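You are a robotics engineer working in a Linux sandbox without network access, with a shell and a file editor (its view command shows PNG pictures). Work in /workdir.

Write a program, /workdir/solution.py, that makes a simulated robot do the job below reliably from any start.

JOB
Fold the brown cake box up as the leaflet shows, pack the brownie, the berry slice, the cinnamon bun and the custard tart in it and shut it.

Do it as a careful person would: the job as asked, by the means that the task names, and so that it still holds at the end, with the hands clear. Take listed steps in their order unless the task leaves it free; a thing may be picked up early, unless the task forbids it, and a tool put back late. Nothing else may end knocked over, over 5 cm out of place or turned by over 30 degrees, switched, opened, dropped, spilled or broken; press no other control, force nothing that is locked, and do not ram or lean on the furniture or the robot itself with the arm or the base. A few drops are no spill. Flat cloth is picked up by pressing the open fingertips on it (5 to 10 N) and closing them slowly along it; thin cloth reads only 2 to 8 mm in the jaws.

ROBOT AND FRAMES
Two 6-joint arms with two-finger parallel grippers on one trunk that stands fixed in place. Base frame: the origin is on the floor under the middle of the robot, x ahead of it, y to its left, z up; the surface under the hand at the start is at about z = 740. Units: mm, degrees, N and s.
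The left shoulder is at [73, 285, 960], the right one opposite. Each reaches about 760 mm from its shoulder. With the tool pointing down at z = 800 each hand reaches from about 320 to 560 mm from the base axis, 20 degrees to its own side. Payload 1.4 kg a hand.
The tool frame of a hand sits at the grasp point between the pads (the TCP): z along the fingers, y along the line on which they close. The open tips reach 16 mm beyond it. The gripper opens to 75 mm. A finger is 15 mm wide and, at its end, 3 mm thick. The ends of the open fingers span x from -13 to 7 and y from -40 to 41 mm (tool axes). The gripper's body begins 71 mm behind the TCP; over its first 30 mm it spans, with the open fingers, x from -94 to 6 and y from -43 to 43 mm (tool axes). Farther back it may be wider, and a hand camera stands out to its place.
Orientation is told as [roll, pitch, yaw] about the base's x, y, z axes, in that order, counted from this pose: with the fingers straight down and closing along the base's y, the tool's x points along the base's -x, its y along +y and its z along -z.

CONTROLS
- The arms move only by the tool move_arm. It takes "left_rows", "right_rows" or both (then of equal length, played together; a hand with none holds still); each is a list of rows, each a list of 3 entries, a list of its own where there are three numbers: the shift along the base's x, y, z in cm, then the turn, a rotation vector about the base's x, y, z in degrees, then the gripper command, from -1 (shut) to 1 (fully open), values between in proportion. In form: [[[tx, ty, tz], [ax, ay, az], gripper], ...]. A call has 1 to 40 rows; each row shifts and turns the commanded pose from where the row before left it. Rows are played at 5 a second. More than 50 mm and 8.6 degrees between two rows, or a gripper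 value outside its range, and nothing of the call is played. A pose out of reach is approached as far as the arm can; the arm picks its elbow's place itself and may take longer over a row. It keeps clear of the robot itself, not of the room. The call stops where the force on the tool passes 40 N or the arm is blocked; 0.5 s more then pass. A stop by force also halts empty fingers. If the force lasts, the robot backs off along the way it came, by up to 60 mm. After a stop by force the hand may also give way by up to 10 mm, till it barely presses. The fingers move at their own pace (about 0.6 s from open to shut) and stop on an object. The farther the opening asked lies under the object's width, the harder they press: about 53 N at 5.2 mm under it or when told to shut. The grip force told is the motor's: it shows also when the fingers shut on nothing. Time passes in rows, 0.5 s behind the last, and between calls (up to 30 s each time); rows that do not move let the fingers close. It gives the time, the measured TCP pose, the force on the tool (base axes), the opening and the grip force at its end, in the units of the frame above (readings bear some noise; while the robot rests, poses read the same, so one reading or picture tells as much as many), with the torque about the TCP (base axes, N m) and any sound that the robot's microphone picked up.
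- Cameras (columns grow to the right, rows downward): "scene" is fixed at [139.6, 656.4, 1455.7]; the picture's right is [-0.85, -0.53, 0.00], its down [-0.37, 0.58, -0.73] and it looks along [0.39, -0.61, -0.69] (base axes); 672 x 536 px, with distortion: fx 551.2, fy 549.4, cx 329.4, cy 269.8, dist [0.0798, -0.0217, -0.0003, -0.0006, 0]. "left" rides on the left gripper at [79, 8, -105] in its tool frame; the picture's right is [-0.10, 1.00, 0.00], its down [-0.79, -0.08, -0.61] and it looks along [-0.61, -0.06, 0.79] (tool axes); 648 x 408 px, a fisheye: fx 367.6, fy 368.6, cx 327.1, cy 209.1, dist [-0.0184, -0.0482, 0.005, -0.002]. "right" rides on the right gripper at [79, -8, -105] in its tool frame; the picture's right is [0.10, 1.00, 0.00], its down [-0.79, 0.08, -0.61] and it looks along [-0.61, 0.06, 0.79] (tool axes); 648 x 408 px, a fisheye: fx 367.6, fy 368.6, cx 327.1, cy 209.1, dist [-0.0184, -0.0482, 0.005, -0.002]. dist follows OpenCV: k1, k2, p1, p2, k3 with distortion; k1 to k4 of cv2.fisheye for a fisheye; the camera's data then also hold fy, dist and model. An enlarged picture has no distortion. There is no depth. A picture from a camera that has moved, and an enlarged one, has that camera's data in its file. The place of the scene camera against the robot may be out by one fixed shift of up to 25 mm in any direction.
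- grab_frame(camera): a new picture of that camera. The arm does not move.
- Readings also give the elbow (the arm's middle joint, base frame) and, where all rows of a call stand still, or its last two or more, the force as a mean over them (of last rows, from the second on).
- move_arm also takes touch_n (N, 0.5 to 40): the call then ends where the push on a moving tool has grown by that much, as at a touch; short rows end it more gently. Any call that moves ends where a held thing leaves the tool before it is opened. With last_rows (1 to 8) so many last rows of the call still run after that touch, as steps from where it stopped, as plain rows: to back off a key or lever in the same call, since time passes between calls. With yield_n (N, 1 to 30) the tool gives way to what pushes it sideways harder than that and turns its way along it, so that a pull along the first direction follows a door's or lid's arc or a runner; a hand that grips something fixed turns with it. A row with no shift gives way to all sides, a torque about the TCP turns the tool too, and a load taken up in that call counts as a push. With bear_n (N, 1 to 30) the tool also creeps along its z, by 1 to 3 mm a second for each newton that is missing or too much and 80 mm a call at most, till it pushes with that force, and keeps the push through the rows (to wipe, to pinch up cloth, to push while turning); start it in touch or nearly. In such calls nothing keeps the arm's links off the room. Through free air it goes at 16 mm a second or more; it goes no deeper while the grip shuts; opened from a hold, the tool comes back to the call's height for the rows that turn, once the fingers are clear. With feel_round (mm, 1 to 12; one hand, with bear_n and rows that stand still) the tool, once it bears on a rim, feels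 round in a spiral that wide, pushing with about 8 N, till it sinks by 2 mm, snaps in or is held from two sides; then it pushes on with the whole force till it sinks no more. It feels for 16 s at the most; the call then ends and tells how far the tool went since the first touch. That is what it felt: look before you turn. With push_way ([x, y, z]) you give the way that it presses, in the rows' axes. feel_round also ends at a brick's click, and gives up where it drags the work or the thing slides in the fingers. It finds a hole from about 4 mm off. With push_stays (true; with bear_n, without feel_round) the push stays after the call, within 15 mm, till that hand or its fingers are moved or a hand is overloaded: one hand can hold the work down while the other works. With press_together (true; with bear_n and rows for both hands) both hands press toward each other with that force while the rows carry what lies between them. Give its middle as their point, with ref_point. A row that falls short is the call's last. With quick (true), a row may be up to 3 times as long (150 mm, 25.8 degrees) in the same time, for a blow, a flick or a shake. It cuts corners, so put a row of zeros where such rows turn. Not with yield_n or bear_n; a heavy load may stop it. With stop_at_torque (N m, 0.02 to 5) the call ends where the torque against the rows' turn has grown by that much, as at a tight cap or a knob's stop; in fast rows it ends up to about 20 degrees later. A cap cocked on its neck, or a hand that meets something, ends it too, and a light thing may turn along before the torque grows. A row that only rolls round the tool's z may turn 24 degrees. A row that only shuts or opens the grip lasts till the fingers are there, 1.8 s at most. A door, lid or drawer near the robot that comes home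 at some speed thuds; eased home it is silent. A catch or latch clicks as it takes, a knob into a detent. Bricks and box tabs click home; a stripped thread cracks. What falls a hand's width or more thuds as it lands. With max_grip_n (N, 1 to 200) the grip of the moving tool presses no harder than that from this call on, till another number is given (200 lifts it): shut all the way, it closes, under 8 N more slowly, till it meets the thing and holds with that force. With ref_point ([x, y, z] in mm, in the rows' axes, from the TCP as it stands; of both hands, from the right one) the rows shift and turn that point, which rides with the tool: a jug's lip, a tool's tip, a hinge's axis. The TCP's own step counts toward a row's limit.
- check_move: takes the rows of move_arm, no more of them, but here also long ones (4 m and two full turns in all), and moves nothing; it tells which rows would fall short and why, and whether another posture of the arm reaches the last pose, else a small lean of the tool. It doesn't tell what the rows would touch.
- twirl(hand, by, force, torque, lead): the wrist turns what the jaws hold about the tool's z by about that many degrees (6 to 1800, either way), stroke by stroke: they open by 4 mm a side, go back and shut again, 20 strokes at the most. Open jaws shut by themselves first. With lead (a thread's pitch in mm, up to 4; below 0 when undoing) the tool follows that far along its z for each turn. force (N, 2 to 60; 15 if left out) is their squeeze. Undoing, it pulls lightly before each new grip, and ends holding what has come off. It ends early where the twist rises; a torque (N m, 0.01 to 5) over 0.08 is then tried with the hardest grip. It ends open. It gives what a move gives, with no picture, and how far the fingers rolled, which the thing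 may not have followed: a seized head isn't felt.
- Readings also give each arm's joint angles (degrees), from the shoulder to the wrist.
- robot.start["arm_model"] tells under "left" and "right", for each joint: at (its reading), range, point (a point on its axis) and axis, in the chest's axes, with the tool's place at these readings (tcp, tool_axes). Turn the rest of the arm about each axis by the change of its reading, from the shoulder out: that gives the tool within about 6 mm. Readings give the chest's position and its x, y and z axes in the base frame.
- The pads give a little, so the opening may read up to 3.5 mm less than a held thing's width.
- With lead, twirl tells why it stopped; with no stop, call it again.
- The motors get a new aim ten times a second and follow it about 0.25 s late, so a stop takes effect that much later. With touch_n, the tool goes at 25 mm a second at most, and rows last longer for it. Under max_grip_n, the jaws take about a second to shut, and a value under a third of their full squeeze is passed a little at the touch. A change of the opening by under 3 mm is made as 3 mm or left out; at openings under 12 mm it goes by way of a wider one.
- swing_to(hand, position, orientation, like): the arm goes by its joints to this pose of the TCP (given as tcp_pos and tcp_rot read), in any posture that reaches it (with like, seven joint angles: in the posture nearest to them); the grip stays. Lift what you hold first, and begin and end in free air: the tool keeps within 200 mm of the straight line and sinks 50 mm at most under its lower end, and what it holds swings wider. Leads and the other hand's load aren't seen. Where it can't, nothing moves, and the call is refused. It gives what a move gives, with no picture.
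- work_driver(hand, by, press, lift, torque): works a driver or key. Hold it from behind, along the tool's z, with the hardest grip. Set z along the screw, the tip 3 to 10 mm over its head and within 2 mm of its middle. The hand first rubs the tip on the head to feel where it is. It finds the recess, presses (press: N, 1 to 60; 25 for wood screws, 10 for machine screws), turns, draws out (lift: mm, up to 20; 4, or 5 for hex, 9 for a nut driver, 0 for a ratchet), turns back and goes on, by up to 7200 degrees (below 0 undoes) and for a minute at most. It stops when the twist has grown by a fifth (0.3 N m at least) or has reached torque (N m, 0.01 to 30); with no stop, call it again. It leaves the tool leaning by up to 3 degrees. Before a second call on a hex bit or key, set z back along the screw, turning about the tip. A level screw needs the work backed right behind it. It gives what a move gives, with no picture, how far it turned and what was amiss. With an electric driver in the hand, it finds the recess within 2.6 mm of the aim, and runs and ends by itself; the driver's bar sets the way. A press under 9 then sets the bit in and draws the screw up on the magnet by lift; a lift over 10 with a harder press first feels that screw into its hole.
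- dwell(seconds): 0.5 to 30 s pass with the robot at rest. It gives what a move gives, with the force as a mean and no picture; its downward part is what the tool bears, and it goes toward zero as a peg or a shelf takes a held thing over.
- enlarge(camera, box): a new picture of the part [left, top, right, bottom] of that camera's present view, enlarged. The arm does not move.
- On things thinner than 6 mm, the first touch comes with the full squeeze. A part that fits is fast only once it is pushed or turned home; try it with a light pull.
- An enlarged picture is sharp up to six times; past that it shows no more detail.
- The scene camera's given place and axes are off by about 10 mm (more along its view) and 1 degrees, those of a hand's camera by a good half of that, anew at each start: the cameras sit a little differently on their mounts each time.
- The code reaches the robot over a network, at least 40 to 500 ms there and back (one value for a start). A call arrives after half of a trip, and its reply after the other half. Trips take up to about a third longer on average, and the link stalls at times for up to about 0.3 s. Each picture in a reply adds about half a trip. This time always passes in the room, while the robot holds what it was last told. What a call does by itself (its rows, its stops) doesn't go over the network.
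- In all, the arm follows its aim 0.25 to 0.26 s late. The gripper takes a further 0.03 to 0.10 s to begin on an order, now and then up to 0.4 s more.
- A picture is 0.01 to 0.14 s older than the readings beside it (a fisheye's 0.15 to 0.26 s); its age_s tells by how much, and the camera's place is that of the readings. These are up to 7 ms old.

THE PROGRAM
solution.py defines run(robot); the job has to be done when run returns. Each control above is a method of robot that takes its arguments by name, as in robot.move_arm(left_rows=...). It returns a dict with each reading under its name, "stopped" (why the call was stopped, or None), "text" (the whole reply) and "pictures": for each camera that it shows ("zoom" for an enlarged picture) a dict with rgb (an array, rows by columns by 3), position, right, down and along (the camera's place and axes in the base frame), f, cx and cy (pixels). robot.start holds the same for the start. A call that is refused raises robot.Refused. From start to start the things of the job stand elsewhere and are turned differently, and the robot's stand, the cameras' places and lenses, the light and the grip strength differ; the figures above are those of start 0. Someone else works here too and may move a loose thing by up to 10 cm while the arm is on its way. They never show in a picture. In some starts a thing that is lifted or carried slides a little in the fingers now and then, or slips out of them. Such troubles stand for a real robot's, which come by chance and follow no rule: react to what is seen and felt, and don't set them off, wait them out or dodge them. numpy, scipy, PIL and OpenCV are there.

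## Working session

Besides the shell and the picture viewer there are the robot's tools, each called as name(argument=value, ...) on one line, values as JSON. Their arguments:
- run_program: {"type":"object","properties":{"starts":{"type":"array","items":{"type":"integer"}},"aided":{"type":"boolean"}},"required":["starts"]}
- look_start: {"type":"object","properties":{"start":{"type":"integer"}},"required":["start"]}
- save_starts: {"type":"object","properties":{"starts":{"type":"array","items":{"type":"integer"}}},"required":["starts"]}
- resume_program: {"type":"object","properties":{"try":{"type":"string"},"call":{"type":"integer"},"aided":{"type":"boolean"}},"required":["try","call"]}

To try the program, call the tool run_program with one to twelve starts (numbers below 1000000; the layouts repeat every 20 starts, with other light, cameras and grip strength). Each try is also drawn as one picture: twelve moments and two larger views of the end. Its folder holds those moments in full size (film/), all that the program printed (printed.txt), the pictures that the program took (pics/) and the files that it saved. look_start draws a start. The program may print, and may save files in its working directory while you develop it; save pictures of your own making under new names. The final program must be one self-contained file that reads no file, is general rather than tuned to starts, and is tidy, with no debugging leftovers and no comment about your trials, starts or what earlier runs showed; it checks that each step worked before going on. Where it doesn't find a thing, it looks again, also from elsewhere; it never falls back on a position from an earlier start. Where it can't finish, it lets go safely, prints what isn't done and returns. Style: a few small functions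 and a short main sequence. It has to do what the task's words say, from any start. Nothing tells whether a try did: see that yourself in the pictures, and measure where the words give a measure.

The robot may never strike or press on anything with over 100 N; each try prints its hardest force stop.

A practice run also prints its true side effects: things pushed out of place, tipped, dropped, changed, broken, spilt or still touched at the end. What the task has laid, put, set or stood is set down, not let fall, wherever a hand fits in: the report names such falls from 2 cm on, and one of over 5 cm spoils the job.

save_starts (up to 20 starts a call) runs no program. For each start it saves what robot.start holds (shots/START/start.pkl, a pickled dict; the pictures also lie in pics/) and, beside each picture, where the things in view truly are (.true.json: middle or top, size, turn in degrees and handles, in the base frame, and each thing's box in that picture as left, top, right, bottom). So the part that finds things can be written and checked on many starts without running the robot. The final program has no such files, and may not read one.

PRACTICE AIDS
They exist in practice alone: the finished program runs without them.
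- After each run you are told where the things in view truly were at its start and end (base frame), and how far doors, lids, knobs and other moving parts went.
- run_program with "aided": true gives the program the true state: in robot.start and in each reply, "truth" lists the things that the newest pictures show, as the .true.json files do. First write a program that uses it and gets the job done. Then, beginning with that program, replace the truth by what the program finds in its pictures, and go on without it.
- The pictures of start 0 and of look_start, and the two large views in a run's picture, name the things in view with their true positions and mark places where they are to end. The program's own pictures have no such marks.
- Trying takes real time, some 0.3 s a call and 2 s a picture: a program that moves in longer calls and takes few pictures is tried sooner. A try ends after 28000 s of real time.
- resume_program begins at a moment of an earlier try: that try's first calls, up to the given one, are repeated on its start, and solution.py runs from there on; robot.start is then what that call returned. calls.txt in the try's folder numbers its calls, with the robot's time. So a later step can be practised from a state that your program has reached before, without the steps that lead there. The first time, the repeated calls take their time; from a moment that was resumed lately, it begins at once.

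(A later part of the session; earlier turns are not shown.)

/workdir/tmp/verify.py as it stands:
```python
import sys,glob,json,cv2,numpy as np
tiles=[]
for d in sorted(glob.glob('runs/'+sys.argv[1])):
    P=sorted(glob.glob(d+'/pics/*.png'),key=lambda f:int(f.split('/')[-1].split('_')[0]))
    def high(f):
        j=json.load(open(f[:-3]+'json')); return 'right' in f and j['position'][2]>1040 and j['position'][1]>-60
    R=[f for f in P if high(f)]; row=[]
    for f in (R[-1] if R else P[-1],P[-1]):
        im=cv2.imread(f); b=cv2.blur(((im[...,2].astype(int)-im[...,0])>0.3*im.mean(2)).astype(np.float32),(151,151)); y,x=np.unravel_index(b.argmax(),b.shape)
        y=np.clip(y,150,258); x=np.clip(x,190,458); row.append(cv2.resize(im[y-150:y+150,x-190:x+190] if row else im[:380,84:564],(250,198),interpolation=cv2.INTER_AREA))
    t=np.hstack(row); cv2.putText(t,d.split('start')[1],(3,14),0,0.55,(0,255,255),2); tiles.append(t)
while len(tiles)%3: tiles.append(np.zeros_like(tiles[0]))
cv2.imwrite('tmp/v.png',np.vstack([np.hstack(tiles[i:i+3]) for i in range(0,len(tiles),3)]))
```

View /workdir/tmp/v.png

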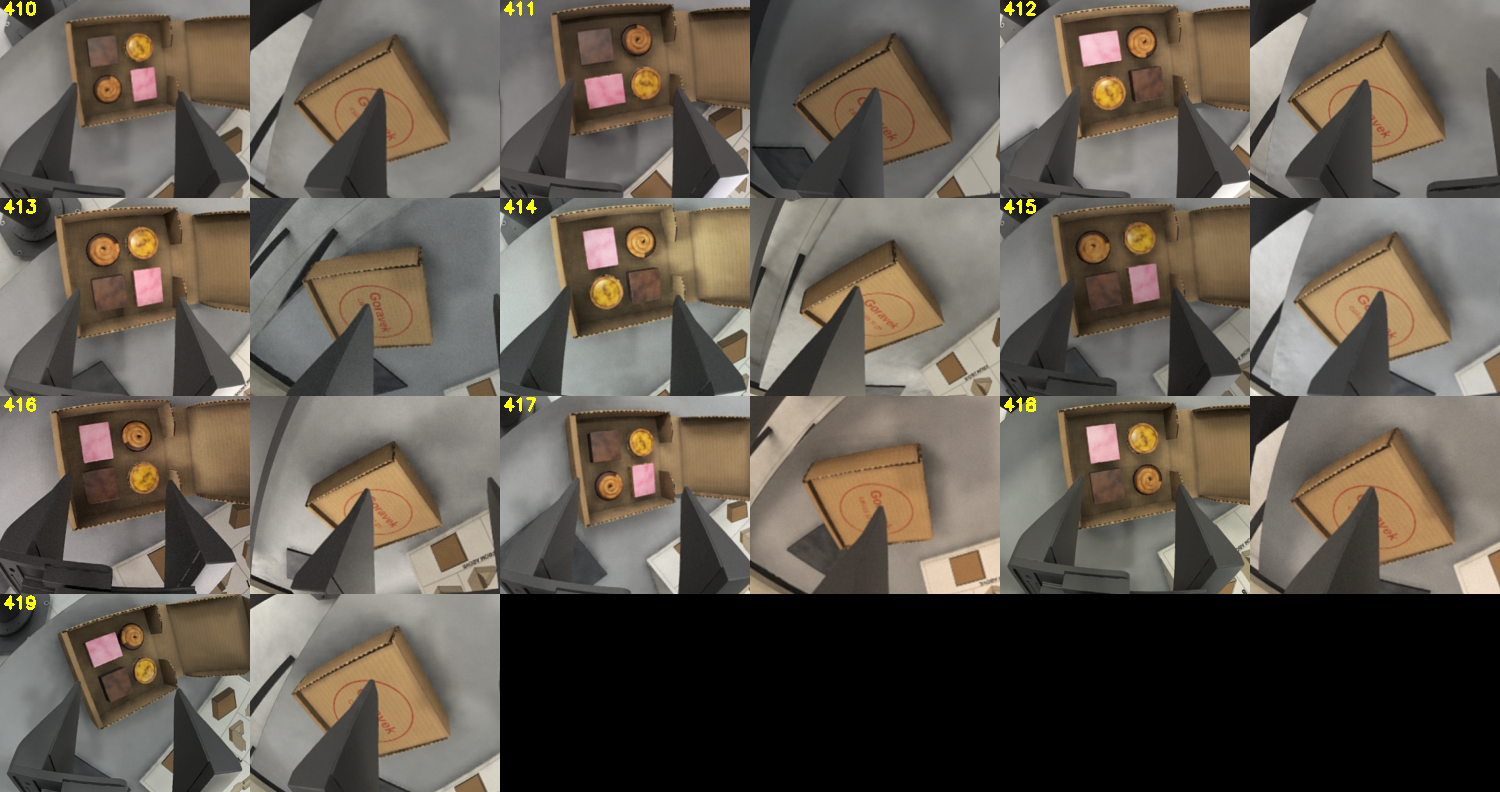

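View /workdir/runs/142_start415/film.png

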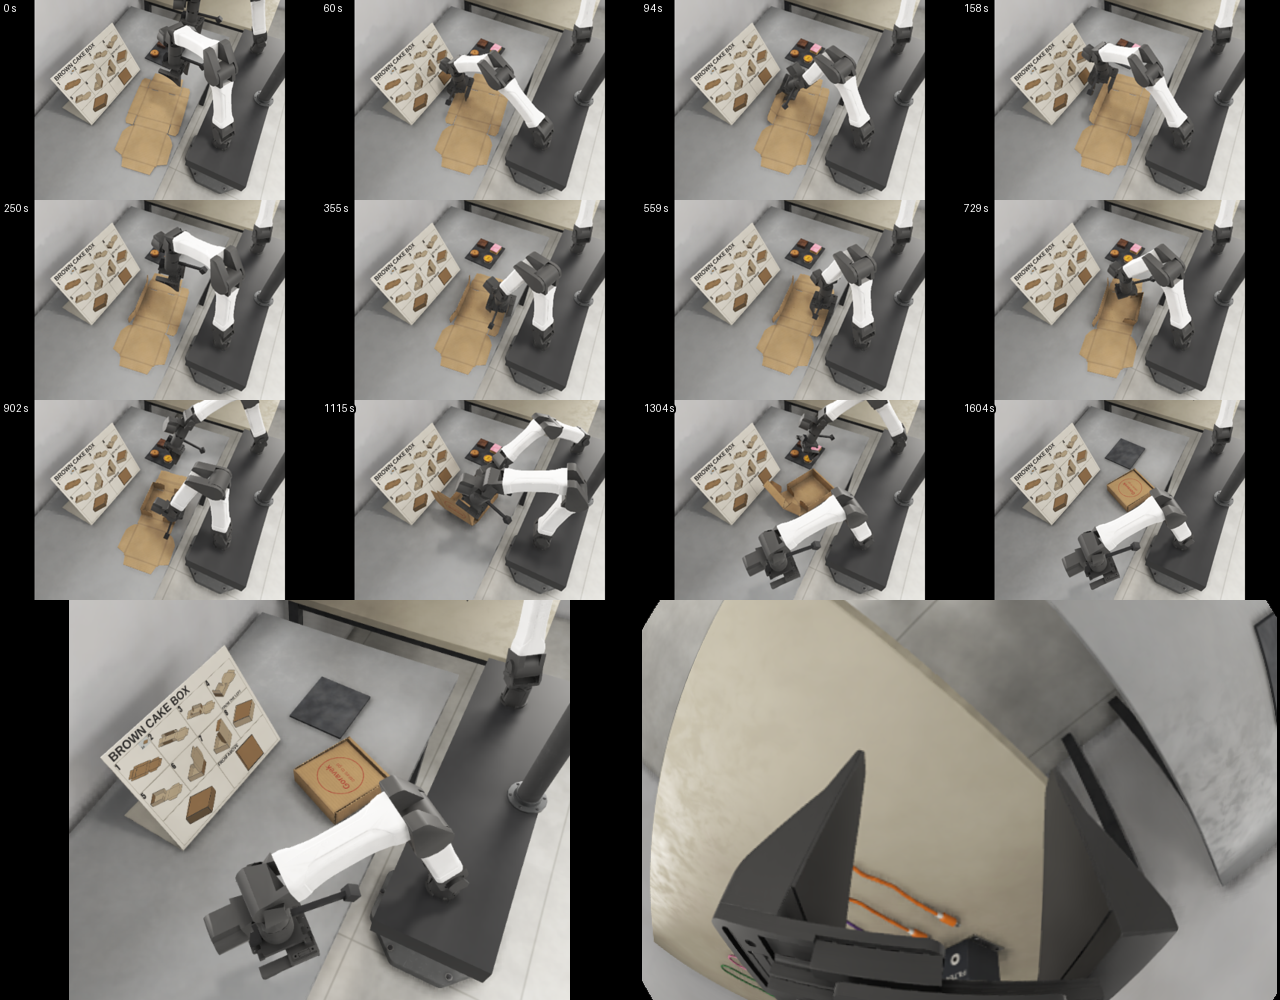

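run_program(starts=[420,421,422,423,424,425,426,427,428,429])

```text
start 420: the program ran to its end; ended at 1524 s after 647 calls; force stops 0; side effects: none; picture: runs/143_start420/film.png
truly, at the start (base frame, mm): brown cake box middle [326.0, 50.0, 741.0], turned -36.0 degrees; brownie middle [448.0, -179.0, 759.0], turned -60.0 degrees; brown cake box inside top [327.0, 51.0, 743.0], turned -36.0 degrees; berry slice middle [490.0, -258.0, 759.0], turned -66.0 degrees; cinnamon bun middle [365.0, -223.0, 761.0], turned -43.0 degrees; custard tart middle [407.0, -300.0, 759.0], turned -63.0 degrees; brown cake box front wall middle [258.0, -46.0, 741.0], turned to -0.0 degrees (shut 90.0, open 0.0); brown cake box wall top middle [241.0, -69.0, 741.0], turned to -0.0 degrees (shut 90.0, open 0.0); brown cake box left front ear middle [167.0, 20.0, 741.0], turned to -0.0 degrees (shut 90.0, open 0.0); serving slate middle [428.0, -240.0, 744.0], turned -63.0 degrees; brown cake box left side middle [235.0, 115.0, 741.0], turned to 0.0 degrees (shut 90.0, open 0.0); brown cake box right front ear middle [349.0, -111.0, 741.0], turned to -0.0 degrees (shut 90.0, open 0.0); brown cake box inner wall middle [224.0, -92.0, 741.0], turned to 0.0 degrees (shut 90.0, open 0.0); brown cake box right side middle [417.0, -16.0, 741.0], turned to 0.0 degrees (shut 90.0, open 0.0); brown cake box back wall middle [395.0, 145.0, 741.0], turned to -0.0 degrees (shut 90.0, open 0.0); brown cake box left back ear middle [304.0, 210.0, 741.0], turned to 0.0 degrees (shut 90.0, open 0.0)
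truly, at the end (base frame, mm): serving slate middle [428.0, -240.0, 744.0], turned -63.0 degrees; brown cake box left back ear middle [349.0, 200.0, 767.0], turned to 89.5 degrees (shut 90.0, open 0.0)
truly, parts that move: brown cake box front wall turns from 90 (shut) to 0 (open) degrees: -0 at the start, -0 to 90.6 on the way, 89.5 at the end; brown cake box wall top turns from 90 (shut) to 0 (open) degrees: -0 at the start, -0 to 98.4 on the way, 83.1 at the end; brown cake box left front ear turns from 90 (shut) to 0 (open) degrees: -0 at the start, -0 to 164.7 on the way, 89.6 at the end; brown cake box left side turns from 90 (shut) to 0 (open) degrees: 0 at the start, 0 to 132.8 on the way, 89.6 at the end; brown cake box right front ear turns from 90 (shut) to 0 (open) degrees: -0 at the start, -23.2 to 161.6 on the way, 89.6 at the end; brown cake box inner wall turns from 90 (shut) to 0 (open) degrees: 0 at the start, 0 to 108.4 on the way, 96.1 at the end; brown cake box right side turns from 90 (shut) to 0 (open) degrees: 0 at the start, 0 to 148.5 on the way, 89.6 at the end; brown cake box back wall turns from 90 (shut) to 0 (open) degrees: -0 at the start, -0.7 to 90.5 on the way, 87.7 at the end
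The box is folded, packed and shut.

start 421: the program ran to its end; ended at 1295 s after 651 calls; force stops 1, the hardest at 48 N; side effects: none; picture: runs/143_start421/film.png
truly, at the start (base frame, mm): brown cake box middle [342.0, 42.0, 741.0], turned 4.0 degrees; brownie middle [450.0, -200.0, 759.0], turned 31.0 degrees; brown cake box inside top [342.0, 44.0, 743.0], turned 4.0 degrees; berry slice middle [529.0, -158.0, 759.0], turned 25.0 degrees; cinnamon bun middle [495.0, -283.0, 761.0], turned 48.0 degrees; custard tart middle [572.0, -240.0, 759.0], turned 28.0 degrees; brown cake box left side middle [230.0, 34.0, 741.0], turned to -0.0 degrees (shut 90.0, open 0.0); brown cake box left back ear middle [222.0, 151.0, 741.0], turned to 0.0 degrees (shut 90.0, open 0.0); brown cake box left front ear middle [239.0, -83.0, 741.0], turned to -0.0 degrees (shut 90.0, open 0.0); brown cake box back wall middle [334.0, 159.0, 741.0], turned to -0.0 degrees (shut 90.0, open 0.0); brown cake box front wall middle [351.0, -75.0, 741.0], turned to -0.0 degrees (shut 90.0, open 0.0); brown cake box wall top middle [353.0, -104.0, 741.0], turned to -0.0 degrees (shut 90.0, open 0.0); brown cake box right side middle [454.0, 50.0, 741.0], turned to 0.0 degrees (shut 90.0, open 0.0); brown cake box inner wall middle [355.0, -132.0, 741.0], turned to 0.0 degrees (shut 90.0, open 0.0); brown cake box right back ear middle [445.0, 167.0, 741.0], turned to 0.0 degrees (shut 90.0, open 0.0); brown cake box right front ear middle [463.0, -67.0, 741.0], turned to -0.0 degrees (shut 90.0, open 0.0)
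truly, at the end (base frame, mm): brown cake box left back ear middle [367.0, 188.0, 767.0], turned to 89.5 degrees (shut 90.0, open 0.0)
truly, parts that move: brown cake box left side turns from 90 (shut) to 0 (open) degrees: -0 at the start, -0 to 132.7 on the way, 90.1 at the end; brown cake box left back ear turns from 90 (shut) to 0 (open) degrees: 0 at the start, 0 to 165.6 on the way, 89.5 at the end; brown cake box left front ear turns from 90 (shut) to 0 (open) degrees: -0 at the start, -0 to 163.8 on the way, 89.6 at the end; brown cake box back wall turns from 90 (shut) to 0 (open) degrees: -0 at the start, -1.4 to 90.5 on the way, 87.7 at the end; brown cake box front wall turns from 90 (shut) to 0 (open) degrees: -0 at the start, -0 to 90.8 on the way, 89.5 at the end; brown cake box wall top turns from 90 (shut) to 0 (open) degrees: -0 at the start, -0 to 98.1 on the way, 83.2 at the end; brown cake box right side turns from 90 (shut) to 0 (open) degrees: 0 at the start, 0 to 149 on the way, 89.6 at the end; brown cake box inner wall turns from 90 (shut) to 0 (open) degrees: 0 at the start, 0 to 109.8 on the way, 96 at the end
Another try to raise the left side wall: the left hand ran into something.
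The box is folded, packed and shut.

start 422: the program ran to its end; ended at 1190 s after 587 calls; force stops 0; side effects: none; picture: runs/143_start422/film.png
truly, at the start (base frame, mm): brown cake box middle [469.0, 113.0, 741.0], turned 15.0 degrees; brownie middle [667.0, -244.0, 759.0], turned 168.0 degrees; brown cake box inside top [469.0, 115.0, 743.0], turned 15.0 degrees; berry slice middle [581.0, -223.0, 759.0], turned 162.0 degrees; cinnamon bun middle [690.0, -153.0, 761.0], turned -175.0 degrees; custard tart middle [604.0, -133.0, 759.0], turned 165.0 degrees; brown cake box left side middle [361.0, 84.0, 741.0], turned to 0.0 degrees (shut 90.0, open 0.0); brown cake box left back ear middle [331.0, 196.0, 741.0], turned to 0.0 degrees (shut 90.0, open 0.0); brown cake box left front ear middle [392.0, -30.0, 741.0], turned to -0.0 degrees (shut 90.0, open 0.0); brown cake box back wall middle [439.0, 226.0, 741.0], turned to -0.0 degrees (shut 90.0, open 0.0); brown cake box left lid wing middle [310.0, 311.0, 741.0], turned to 0.0 degrees (shut 90.0, open 0.0); brown cake box front wall middle [500.0, 0.0, 741.0], turned to -0.0 degrees (shut 90.0, open 0.0); brown cake box wall top middle [508.0, -28.0, 741.0], turned to -0.0 degrees (shut 90.0, open 0.0); brown cake box lid middle [409.0, 334.0, 741.0], turned to 0.0 degrees (shut 90.0, open 0.0); brown cake box inner wall middle [515.0, -55.0, 741.0], turned to 0.0 degrees (shut 90.0, open 0.0); brown cake box right side middle [578.0, 143.0, 741.0], turned to 0.0 degrees (shut 90.0, open 0.0)
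truly, at the end (base frame, mm): brown cake box middle [378.0, 88.0, 741.0], turned -27.0 degrees; brown cake box left back ear middle [366.0, 193.0, 767.0], turned to 89.5 degrees (shut 90.0, open 0.0)
truly, parts that move: brown cake box left side turns from 90 (shut) to 0 (open) degrees: 0 at the start, 0 to 132.4 on the way, 89.7 at the end; brown cake box left back ear turns from 90 (shut) to 0 (open) degrees: 0 at the start, 0 to 166.6 on the way, 89.5 at the end; brown cake box left front ear turns from 90 (shut) to 0 (open) degrees: -0 at the start, -0 to 163.4 on the way, 89.6 at the end; brown cake box back wall turns from 90 (shut) to 0 (open) degrees: -0 at the start, -1.5 to 90.5 on the way, 87.7 at the end; brown cake box left lid wing turns from 90 (shut) to 0 (open) degrees: 0 at the start, 0 to 172 on the way, 95.6 at the end; brown cake box front wall turns from 90 (shut) to 0 (open) degrees: -0 at the start, -0 to 90.8 on the way, 89.5 at the end; brown cake box wall top turns from 90 (shut) to 0 (open) degrees: -0 at the start, -0 to 98.1 on the way, 82.8 at the end; brown cake box lid turns from 90 (shut) to 0 (open) degrees: 0 at the start, -1.1 to 100.3 on the way, 94.5 at the end
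The box is folded, packed and shut.

start 423: the program ran to its end; ended at 1430 s after 626 calls; force stops 0; side effects: none; picture: runs/143_start423/film.png
truly, at the start (base frame, mm): brown cake box middle [283.0, -35.0, 741.0], turned -13.0 degrees; brownie middle [447.0, -247.0, 759.0], turned -48.0 degrees; brown cake box inside top [284.0, -34.0, 743.0], turned -13.0 degrees; berry slice middle [503.0, -316.0, 759.0], turned -54.0 degrees; cinnamon bun middle [374.0, -307.0, 761.0], turned -31.0 degrees; custard tart middle [430.0, -374.0, 759.0], turned -51.0 degrees; brown cake box back wall middle [309.0, 79.0, 741.0], turned to -0.0 degrees (shut 90.0, open 0.0); brown cake box left side middle [174.0, -11.0, 741.0], turned to 0.0 degrees (shut 90.0, open 0.0); brown cake box right side middle [393.0, -60.0, 741.0], turned to 0.0 degrees (shut 90.0, open 0.0); brown cake box left back ear middle [200.0, 103.0, 741.0], turned to 0.0 degrees (shut 90.0, open 0.0); brown cake box inner wall middle [245.0, -206.0, 741.0], turned to 0.0 degrees (shut 90.0, open 0.0); brown cake box front wall middle [258.0, -150.0, 741.0], turned to -0.0 degrees (shut 90.0, open 0.0); brown cake box right back ear middle [418.0, 54.0, 741.0], turned to 0.0 degrees (shut 90.0, open 0.0); brown cake box wall top middle [251.0, -178.0, 741.0], turned to -0.0 degrees (shut 90.0, open 0.0); brown cake box left front ear middle [148.0, -125.0, 741.0], turned to -0.0 degrees (shut 90.0, open 0.0); brown cake box right front ear middle [367.0, -174.0, 741.0], turned to -0.0 degrees (shut 90.0, open 0.0)
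truly, at the end (base frame, mm): brown cake box middle [390.0, 93.0, 741.0], turned -26.0 degrees; brown cake box inside top [391.0, 94.0, 743.0], turned -26.0 degrees; serving slate middle [439.0, -311.0, 744.0], turned -51.0 degrees
truly, parts that move: brown cake box back wall turns from 90 (shut) to 0 (open) degrees: -0 at the start, -1.7 to 90.5 on the way, 87.7 at the end; brown cake box left side turns from 90 (shut) to 0 (open) degrees: 0 at the start, 0 to 134.5 on the way, 90.5 at the end; brown cake box right side turns from 90 (shut) to 0 (open) degrees: 0 at the start, 0 to 149.3 on the way, 89.6 at the end; brown cake box left back ear turns from 90 (shut) to 0 (open) degrees: 0 at the start, -0.6 to 165.1 on the way, 89.5 at the end; brown cake box inner wall turns from 90 (shut) to 0 (open) degrees: 0 at the start, 0 to 110.1 on the way, 94.2 at the end; brown cake box front wall turns from 90 (shut) to 0 (open) degrees: -0 at the start, -0 to 90.6 on the way, 89.5 at the end; brown cake box right back ear turns from 90 (shut) to 0 (open) degrees: 0 at the start, -25.7 to 163.1 on the way, 89.6 at the end; brown cake box wall top turns from 90 (shut) to 0 (open) degrees: -0 at the start, -0 to 98.4 on the way, 84.9 at the end
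The box is folded, packed and shut.

start 424: the program ran to its end; ended at 1272 s after 619 calls; force stops 0; side effects: none; picture: runs/143_start424/film.png
truly, at the start (base frame, mm): brown cake box middle [300.0, 149.0, 741.0], turned 22.0 degrees; brownie middle [419.0, -92.0, 759.0], turned -3.0 degrees; brown cake box inside top [299.0, 151.0, 743.0], turned 22.0 degrees; berry slice middle [508.0, -101.0, 759.0], turned -9.0 degrees; cinnamon bun middle [410.0, -186.0, 761.0], turned 14.0 degrees; custard tart middle [498.0, -193.0, 759.0], turned -6.0 degrees; serving slate middle [459.0, -143.0, 744.0], turned -6.0 degrees; brown cake box inner wall middle [365.0, -13.0, 741.0], turned to -0.0 degrees (shut 90.0, open 0.0); brown cake box left side middle [196.0, 107.0, 741.0], turned to 0.0 degrees (shut 90.0, open 0.0); brown cake box left front ear middle [240.0, -2.0, 741.0], turned to -0.0 degrees (shut 90.0, open 0.0); brown cake box wall top middle [354.0, 13.0, 741.0], turned to -0.0 degrees (shut 90.0, open 0.0); brown cake box front wall middle [344.0, 40.0, 741.0], turned to -0.0 degrees (shut 90.0, open 0.0); brown cake box left back ear middle [153.0, 216.0, 741.0], turned to 0.0 degrees (shut 90.0, open 0.0); brown cake box back wall middle [257.0, 258.0, 741.0], turned to -0.0 degrees (shut 90.0, open 0.0); brown cake box right side middle [404.0, 191.0, 741.0], turned to 0.0 degrees (shut 90.0, open 0.0); brown cake box right front ear middle [448.0, 81.0, 741.0], turned to -0.0 degrees (shut 90.0, open 0.0)
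truly, at the end (base frame, mm): brown cake box left back ear middle [315.0, 213.0, 767.0], turned to 89.6 degrees (shut 90.0, open 0.0); brown cake box back wall middle [373.0, 222.0, 767.0], turned to 87.7 degrees (shut 90.0, open 0.0)
truly, parts that move: brown cake box inner wall turns from 90 (shut) to 0 (open) degrees: -0 at the start, -0 to 106.6 on the way, 94.6 at the end; brown cake box left side turns from 90 (shut) to 0 (open) degrees: 0 at the start, 0 to 134.6 on the way, 89.6 at the end; brown cake box left front ear turns from 90 (shut) to 0 (open) degrees: -0 at the start, -0.8 to 163.2 on the way, 89.6 at the end; brown cake box wall top turns from 90 (shut) to 0 (open) degrees: -0 at the start, -0 to 97.2 on the way, 84.6 at the end; brown cake box front wall turns from 90 (shut) to 0 (open) degrees: -0 at the start, -0 to 90.7 on the way, 89.5 at the end; brown cake box left back ear turns from 90 (shut) to 0 (open) degrees: 0 at the start, -0.8 to 163.8 on the way, 89.6 at the end; brown cake box back wall turns from 90 (shut) to 0 (open) degrees: -0 at the start, -1.3 to 90.5 on the way, 87.7 at the end; brown cake box right side turns from 90 (shut) to 0 (open) degrees: 0 at the start, 0 to 148.6 on the way, 89.6 at the end
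Another try to pack a cake: the cinnamon bun is not where it was.
The box is folded, packed and shut.

start 425: the program ran to its end; ended at 1379 s after 576 calls; force stops 1, the hardest at 40 N; side effects: none; picture: runs/143_start425/film.png
truly, at the start (base frame, mm): brown cake box middle [423.0, 241.0, 741.0], turned 2.0 degrees; brownie middle [516.0, -66.0, 759.0], turned -34.0 degrees; brown cake box inside top [423.0, 242.0, 743.0], turned 2.0 degrees; berry slice middle [587.0, -119.0, 759.0], turned -40.0 degrees; cinnamon bun middle [459.0, -141.0, 761.0], turned -17.0 degrees; custard tart middle [531.0, -193.0, 759.0], turned -37.0 degrees; brown cake box left front ear middle [315.0, 120.0, 741.0], turned to -0.0 degrees (shut 90.0, open 0.0); brown cake box left side middle [311.0, 237.0, 741.0], turned to 0.0 degrees (shut 90.0, open 0.0); brown cake box front wall middle [426.0, 123.0, 741.0], turned to -0.0 degrees (shut 90.0, open 0.0); brown cake box wall top middle [427.0, 94.0, 741.0], turned to -0.0 degrees (shut 90.0, open 0.0); brown cake box inner wall middle [428.0, 66.0, 741.0], turned to 0.0 degrees (shut 90.0, open 0.0); brown cake box left back ear middle [308.0, 354.0, 741.0], turned to 0.0 degrees (shut 90.0, open 0.0); brown cake box right front ear middle [538.0, 126.0, 741.0], turned to -0.0 degrees (shut 90.0, open 0.0); brown cake box right side middle [535.0, 244.0, 741.0], turned to 0.0 degrees (shut 90.0, open 0.0); brown cake box back wall middle [420.0, 358.0, 741.0], turned to -0.0 degrees (shut 90.0, open 0.0); brown cake box right back ear middle [532.0, 360.0, 741.0], turned to 0.0 degrees (shut 90.0, open 0.0)
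truly, at the end (base frame, mm): brown cake box left back ear middle [366.0, 193.0, 767.0], turned to 89.5 degrees (shut 90.0, open 0.0)
truly, parts that move: brown cake box left front ear turns from 90 (shut) to 0 (open) degrees: -0 at the start, -0 to 164.3 on the way, 89.6 at the end; brown cake box left side turns from 90 (shut) to 0 (open) degrees: 0 at the start, 0 to 128.9 on the way, 89.6 at the end; brown cake box front wall turns from 90 (shut) to 0 (open) degrees: -0 at the start, -0 to 90.6 on the way, 89.5 at the end; brown cake box wall top turns from 90 (shut) to 0 (open) degrees: -0 at the start, -0 to 98.2 on the way, 83.2 at the end; brown cake box inner wall turns from 90 (shut) to 0 (open) degrees: 0 at the start, 0 to 108.8 on the way, 95.9 at the end; brown cake box left back ear turns from 90 (shut) to 0 (open) degrees: 0 at the start, 0 to 164.1 on the way, 89.5 at the end; brown cake box right front ear turns from 90 (shut) to 0 (open) degrees: -0 at the start, -24.9 to 161.9 on the way, 89.6 at the end; brown cake box right side turns from 90 (shut) to 0 (open) degrees: 0 at the start, 0 to 149.1 on the way, 89.6 at the end
Another try to raise the left side wall: the left hand ran into something.
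The box is folded, packed and shut.

start 426: the program ran to its end; ended at 1349 s after 644 calls; force stops 1, the hardest at 40 N; side effects: none; picture: runs/143_start426/film.png
truly, at the start (base frame, mm): brown cake box middle [374.0, 293.0, 741.0], turned -22.0 degrees; brownie middle [354.0, -113.0, 759.0], turned 72.0 degrees; brown cake box inside top [375.0, 295.0, 743.0], turned -22.0 degrees; berry slice middle [384.0, -29.0, 759.0], turned 66.0 degrees; cinnamon bun middle [442.0, -145.0, 761.0], turned 89.0 degrees; custard tart middle [471.0, -63.0, 759.0], turned 69.0 degrees; brown cake box front wall middle [330.0, 185.0, 741.0], turned to -0.0 degrees (shut 90.0, open 0.0); brown cake box wall top middle [319.0, 158.0, 741.0], turned to -0.0 degrees (shut 90.0, open 0.0); brown cake box inner wall middle [309.0, 132.0, 741.0], turned to 0.0 degrees (shut 90.0, open 0.0); brown cake box right front ear middle [434.0, 142.0, 741.0], turned to -0.0 degrees (shut 90.0, open 0.0); brown cake box left front ear middle [226.0, 227.0, 741.0], turned to -0.0 degrees (shut 90.0, open 0.0); brown cake box right side middle [478.0, 251.0, 741.0], turned to 0.0 degrees (shut 90.0, open 0.0); brown cake box left side middle [270.0, 336.0, 741.0], turned to 0.0 degrees (shut 90.0, open 0.0); brown cake box back wall middle [419.0, 402.0, 741.0], turned to -0.0 degrees (shut 90.0, open 0.0); brown cake box right back ear middle [522.0, 359.0, 741.0], turned to 0.0 degrees (shut 90.0, open 0.0); brown cake box left back ear middle [315.0, 444.0, 741.0], turned to 0.0 degrees (shut 90.0, open 0.0)
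truly, at the end (base frame, mm): brown cake box left back ear middle [350.0, 236.0, 767.0], turned to 89.5 degrees (shut 90.0, open 0.0); brown cake box back wall middle [406.0, 221.0, 767.0], turned to 87.7 degrees (shut 90.0, open 0.0); brown cake box left lid wing middle [303.0, 163.0, 769.0], turned to 95.8 degrees (shut 90.0, open 0.0); brown cake box left side middle [295.0, 161.0, 767.0], turned to 89.7 degrees (shut 90.0, open 0.0)
truly, parts that move: brown cake box front wall turns from 90 (shut) to 0 (open) degrees: -0 at the start, -0 to 90.5 on the way, 89.5 at the end; brown cake box wall top turns from 90 (shut) to 0 (open) degrees: -0 at the start, -0 to 98.4 on the way, 82.3 at the end; brown cake box inner wall turns from 90 (shut) to 0 (open) degrees: 0 at the start, 0 to 110.2 on the way, 96.9 at the end; brown cake box right front ear turns from 90 (shut) to 0 (open) degrees: -0 at the start, -23.3 to 164.7 on the way, 89.6 at the end; brown cake box left front ear turns from 90 (shut) to 0 (open) degrees: -0 at the start, -0 to 163.4 on the way, 89.6 at the end; brown cake box right side turns from 90 (shut) to 0 (open) degrees: 0 at the start, 0 to 148.5 on the way, 89.6 at the end; brown cake box left side turns from 90 (shut) to 0 (open) degrees: 0 at the start, 0 to 126.5 on the way, 89.7 at the end; brown cake box back wall turns from 90 (shut) to 0 (open) degrees: -0 at the start, -1.1 to 90.5 on the way, 87.7 at the end
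Another try to raise the right side wall: the left hand ran into something.
The box is folded, packed and shut.

start 427: the program ran to its end; ended at 1517 s after 692 calls; force stops 0; side effects: none; picture: runs/143_start427/film.png
truly, at the start (base frame, mm): brown cake box middle [458.0, 45.0, 741.0], turned -2.0 degrees; brownie middle [534.0, -316.0, 759.0], turned -176.0 degrees; brown cake box inside top [458.0, 47.0, 743.0], turned -2.0 degrees; berry slice middle [445.0, -317.0, 759.0], turned 178.0 degrees; cinnamon bun middle [533.0, -222.0, 761.0], turned -159.0 degrees; custard tart middle [445.0, -224.0, 759.0], turned -179.0 degrees; brown cake box left side middle [346.0, 49.0, 741.0], turned to 0.0 degrees (shut 90.0, open 0.0); brown cake box left back ear middle [350.0, 165.0, 741.0], turned to 0.0 degrees (shut 90.0, open 0.0); serving slate middle [489.0, -270.0, 744.0], turned -179.0 degrees; brown cake box left front ear middle [343.0, -69.0, 741.0], turned to -0.0 degrees (shut 90.0, open 0.0); brown cake box inner wall middle [453.0, -129.0, 741.0], turned to 0.0 degrees (shut 90.0, open 0.0); brown cake box wall top middle [454.0, -101.0, 741.0], turned to -0.0 degrees (shut 90.0, open 0.0); brown cake box back wall middle [462.0, 163.0, 741.0], turned to -0.0 degrees (shut 90.0, open 0.0); brown cake box front wall middle [455.0, -72.0, 741.0], turned to -0.0 degrees (shut 90.0, open 0.0); brown cake box left lid wing middle [363.0, 281.0, 741.0], turned to 0.0 degrees (shut 90.0, open 0.0); brown cake box lid middle [465.0, 275.0, 741.0], turned to 0.0 degrees (shut 90.0, open 0.0)
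truly, at the end (base frame, mm): brown cake box left back ear middle [378.0, 201.0, 767.0], turned to 89.5 degrees (shut 90.0, open 0.0); serving slate middle [489.0, -270.0, 744.0], turned -179.0 degrees
truly, parts that move: brown cake box left side turns from 90 (shut) to 0 (open) degrees: 0 at the start, 0 to 133.9 on the way, 89.9 at the end; brown cake box left back ear turns from 90 (shut) to 0 (open) degrees: 0 at the start, 0 to 164.9 on the way, 89.5 at the end; brown cake box left front ear turns from 90 (shut) to 0 (open) degrees: -0 at the start, -0 to 163.4 on the way, 89.6 at the end; brown cake box inner wall turns from 90 (shut) to 0 (open) degrees: 0 at the start, 0 to 109.6 on the way, 94.8 at the end; brown cake box wall top turns from 90 (shut) to 0 (open) degrees: -0 at the start, -0 to 98.2 on the way, 84.4 at the end; brown cake box back wall turns from 90 (shut) to 0 (open) degrees: -0 at the start, -2 to 90.5 on the way, 87.7 at the end; brown cake box front wall turns from 90 (shut) to 0 (open) degrees: -0 at the start, -0.2 to 90.7 on the way, 89.5 at the end; brown cake box left lid wing turns from 90 (shut) to 0 (open) degrees: 0 at the start, 0 to 172 on the way, 96.2 at the end
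The box is folded, packed and shut.

start 428: the program ran to its end; ended at 1416 s after 546 calls; force stops 0; side effects: none; picture: runs/143_start428/film.png
truly, at the start (base frame, mm): brown cake box middle [421.0, 246.0, 741.0], turned -10.0 degrees; brownie middle [485.0, -137.0, 759.0], turned -7.0 degrees; brown cake box inside top [421.0, 247.0, 743.0], turned -10.0 degrees; berry slice middle [573.0, -152.0, 759.0], turned -13.0 degrees; cinnamon bun middle [469.0, -230.0, 761.0], turned 10.0 degrees; custard tart middle [556.0, -244.0, 759.0], turned -10.0 degrees; brown cake box left front ear middle [290.0, 150.0, 741.0], turned to -0.0 degrees (shut 90.0, open 0.0); brown cake box inner wall middle [389.0, 74.0, 741.0], turned to 0.0 degrees (shut 90.0, open 0.0); brown cake box wall top middle [394.0, 102.0, 741.0], turned to -0.0 degrees (shut 90.0, open 0.0); brown cake box front wall middle [400.0, 130.0, 741.0], turned to -0.0 degrees (shut 90.0, open 0.0); serving slate middle [521.0, -191.0, 744.0], turned -10.0 degrees; brown cake box left side middle [311.0, 266.0, 741.0], turned to 0.0 degrees (shut 90.0, open 0.0); brown cake box right front ear middle [510.0, 110.0, 741.0], turned to -0.0 degrees (shut 90.0, open 0.0); brown cake box right side middle [531.0, 225.0, 741.0], turned to 0.0 degrees (shut 90.0, open 0.0); brown cake box left back ear middle [332.0, 381.0, 741.0], turned to 0.0 degrees (shut 90.0, open 0.0); brown cake box back wall middle [442.0, 361.0, 741.0], turned to -0.0 degrees (shut 90.0, open 0.0)
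truly, at the end (base frame, mm): brown cake box left back ear middle [364.0, 190.0, 767.0], turned to 89.5 degrees (shut 90.0, open 0.0)
truly, parts that move: brown cake box left front ear turns from 90 (shut) to 0 (open) degrees: -0 at the start, -0 to 163.7 on the way, 89.6 at the end; brown cake box inner wall turns from 90 (shut) to 0 (open) degrees: 0 at the start, 0 to 109.3 on the way, 94.4 at the end; brown cake box wall top turns from 90 (shut) to 0 (open) degrees: -0 at the start, -0 to 97.8 on the way, 84.8 at the end; brown cake box front wall turns from 90 (shut) to 0 (open) degrees: -0 at the start, -0 to 90.6 on the way, 89.5 at the end; brown cake box left side turns from 90 (shut) to 0 (open) degrees: 0 at the start, -0.1 to 128.1 on the way, 89.6 at the end; brown cake box right front ear turns from 90 (shut) to 0 (open) degrees: -0 at the start, -24.7 to 163.1 on the way, 89.6 at the end; brown cake box right side turns from 90 (shut) to 0 (open) degrees: 0 at the start, 0 to 149 on the way, 89.6 at the end; brown cake box left back ear turns from 90 (shut) to 0 (open) degrees: 0 at the start, 0 to 164 on the way, 89.5 at the end
The box is folded, packed and shut.

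start 429: the program ran to its end; ended at 1236 s after 600 calls; force stops 0; side effects: none; picture: runs/143_start429/film.png
truly, at the start (base frame, mm): brown cake box middle [364.0, 199.0, 741.0], turned 18.0 degrees; brownie middle [397.0, -235.0, 759.0], turned -59.0 degrees; brown cake box inside top [363.0, 201.0, 743.0], turned 18.0 degrees; berry slice middle [439.0, -313.0, 759.0], turned -65.0 degrees; cinnamon bun middle [314.0, -279.0, 761.0], turned -42.0 degrees; custard tart middle [356.0, -356.0, 759.0], turned -62.0 degrees; brown cake box left front ear middle [294.0, 53.0, 741.0], turned to -0.0 degrees (shut 90.0, open 0.0); brown cake box left side middle [257.0, 164.0, 741.0], turned to 0.0 degrees (shut 90.0, open 0.0); brown cake box front wall middle [400.0, 88.0, 741.0], turned to -0.0 degrees (shut 90.0, open 0.0); brown cake box wall top middle [409.0, 61.0, 741.0], turned to -0.0 degrees (shut 90.0, open 0.0); brown cake box inner wall middle [418.0, 34.0, 741.0], turned to 0.0 degrees (shut 90.0, open 0.0); serving slate middle [377.0, -296.0, 744.0], turned -62.0 degrees; brown cake box left back ear middle [221.0, 275.0, 741.0], turned to 0.0 degrees (shut 90.0, open 0.0); brown cake box right front ear middle [507.0, 123.0, 741.0], turned to -0.0 degrees (shut 90.0, open 0.0); brown cake box back wall middle [327.0, 311.0, 741.0], turned to -0.0 degrees (shut 90.0, open 0.0); brown cake box right side middle [470.0, 234.0, 741.0], turned to 0.0 degrees (shut 90.0, open 0.0)
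truly, at the end (base frame, mm): serving slate middle [377.0, -296.0, 744.0], turned -62.0 degrees; brown cake box left back ear middle [354.0, 180.0, 767.0], turned to 89.5 degrees (shut 90.0, open 0.0)
truly, parts that move: brown cake box left front ear turns from 90 (shut) to 0 (open) degrees: -0 at the start, -1.5 to 162.3 on the way, 89.6 at the end; brown cake box left side turns from 90 (shut) to 0 (open) degrees: 0 at the start, 0 to 135.1 on the way, 89.9 at the end; brown cake box front wall turns from 90 (shut) to 0 (open) degrees: -0 at the start, -0 to 90.7 on the way, 89.5 at the end; brown cake box wall top turns from 90 (shut) to 0 (open) degrees: -0 at the start, -0 to 98.2 on the way, 84 at the end; brown cake box inner wall turns from 90 (shut) to 0 (open) degrees: 0 at the start, 0 to 109.7 on the way, 95.1 at the end; brown cake box left back ear turns from 90 (shut) to 0 (open) degrees: 0 at the start, -1.5 to 165.2 on the way, 89.5 at the end; brown cake box right front ear turns from 90 (shut) to 0 (open) degrees: -0 at the start, -24.7 to 162.5 on the way, 89.6 at the end; brown cake box back wall turns from 90 (shut) to 0 (open) degrees: -0 at the start, -2 to 90.5 on the way, 87.7 at the end
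The box is folded, packed and shut.
```

```bash
cd /workdir && python3 tmp/verify.py '143_*' && cmp solution.py tmp/final_v10.py && echo same; grep -n -E "^(import|from) " solution.py; echo "--- files/truth/debug:"; grep -n -i -E "open\(|np\.load|np\.save|imread|imwrite|pickle|truth|DEBUG|trial|\brun [0-9]|start [0-9]" solution.py; echo "--- prints:"; grep -n "print(" solution.py; echo "--- retries:"; cat runs/14[23]_*/printed.txt | sort | uniq -c
```

```text
same
7:import re
8:from contextlib import suppress
9:from copy import deepcopy
10:from functools import partial
11:from itertools import combinations, product
13:import cv2
14:import numpy as np
15:from scipy.spatial.transform import Rotation
--- files/truth/debug:
--- prints:
1132:            print(f'Another try to {task}: {trouble}.')
1824:            print(f'Another try to pack a cake: {trouble}.')
1928:        print('The box is folded, packed and shut.')
1930:        print(f'Stopped: {trouble}. Not done: {"; ".join(to_do)}.')
--- retries:
      1 Another try to fold a wing in: the left hand does not see the box.
      1 Another try to pack a cake: the brownie is not where it was.
      2 Another try to pack a cake: the cinnamon bun is not where it was.
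      3 Another try to raise the left side wall: the left hand ran into something.
      4 Another try to raise the right side wall: the left hand ran into something.
     20 The box is folded, packed and shut.
```

View /workdir/tmp/v.png

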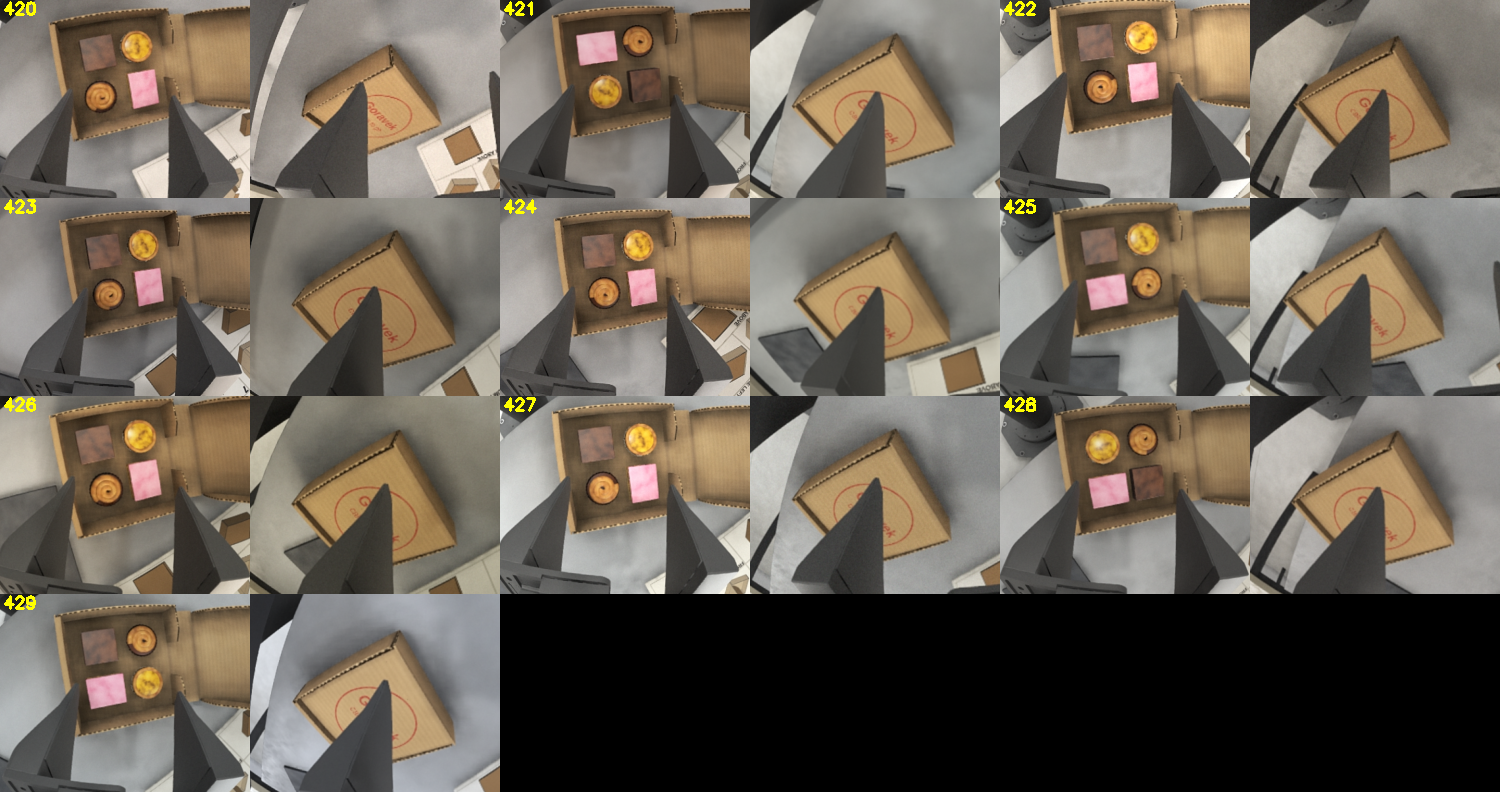

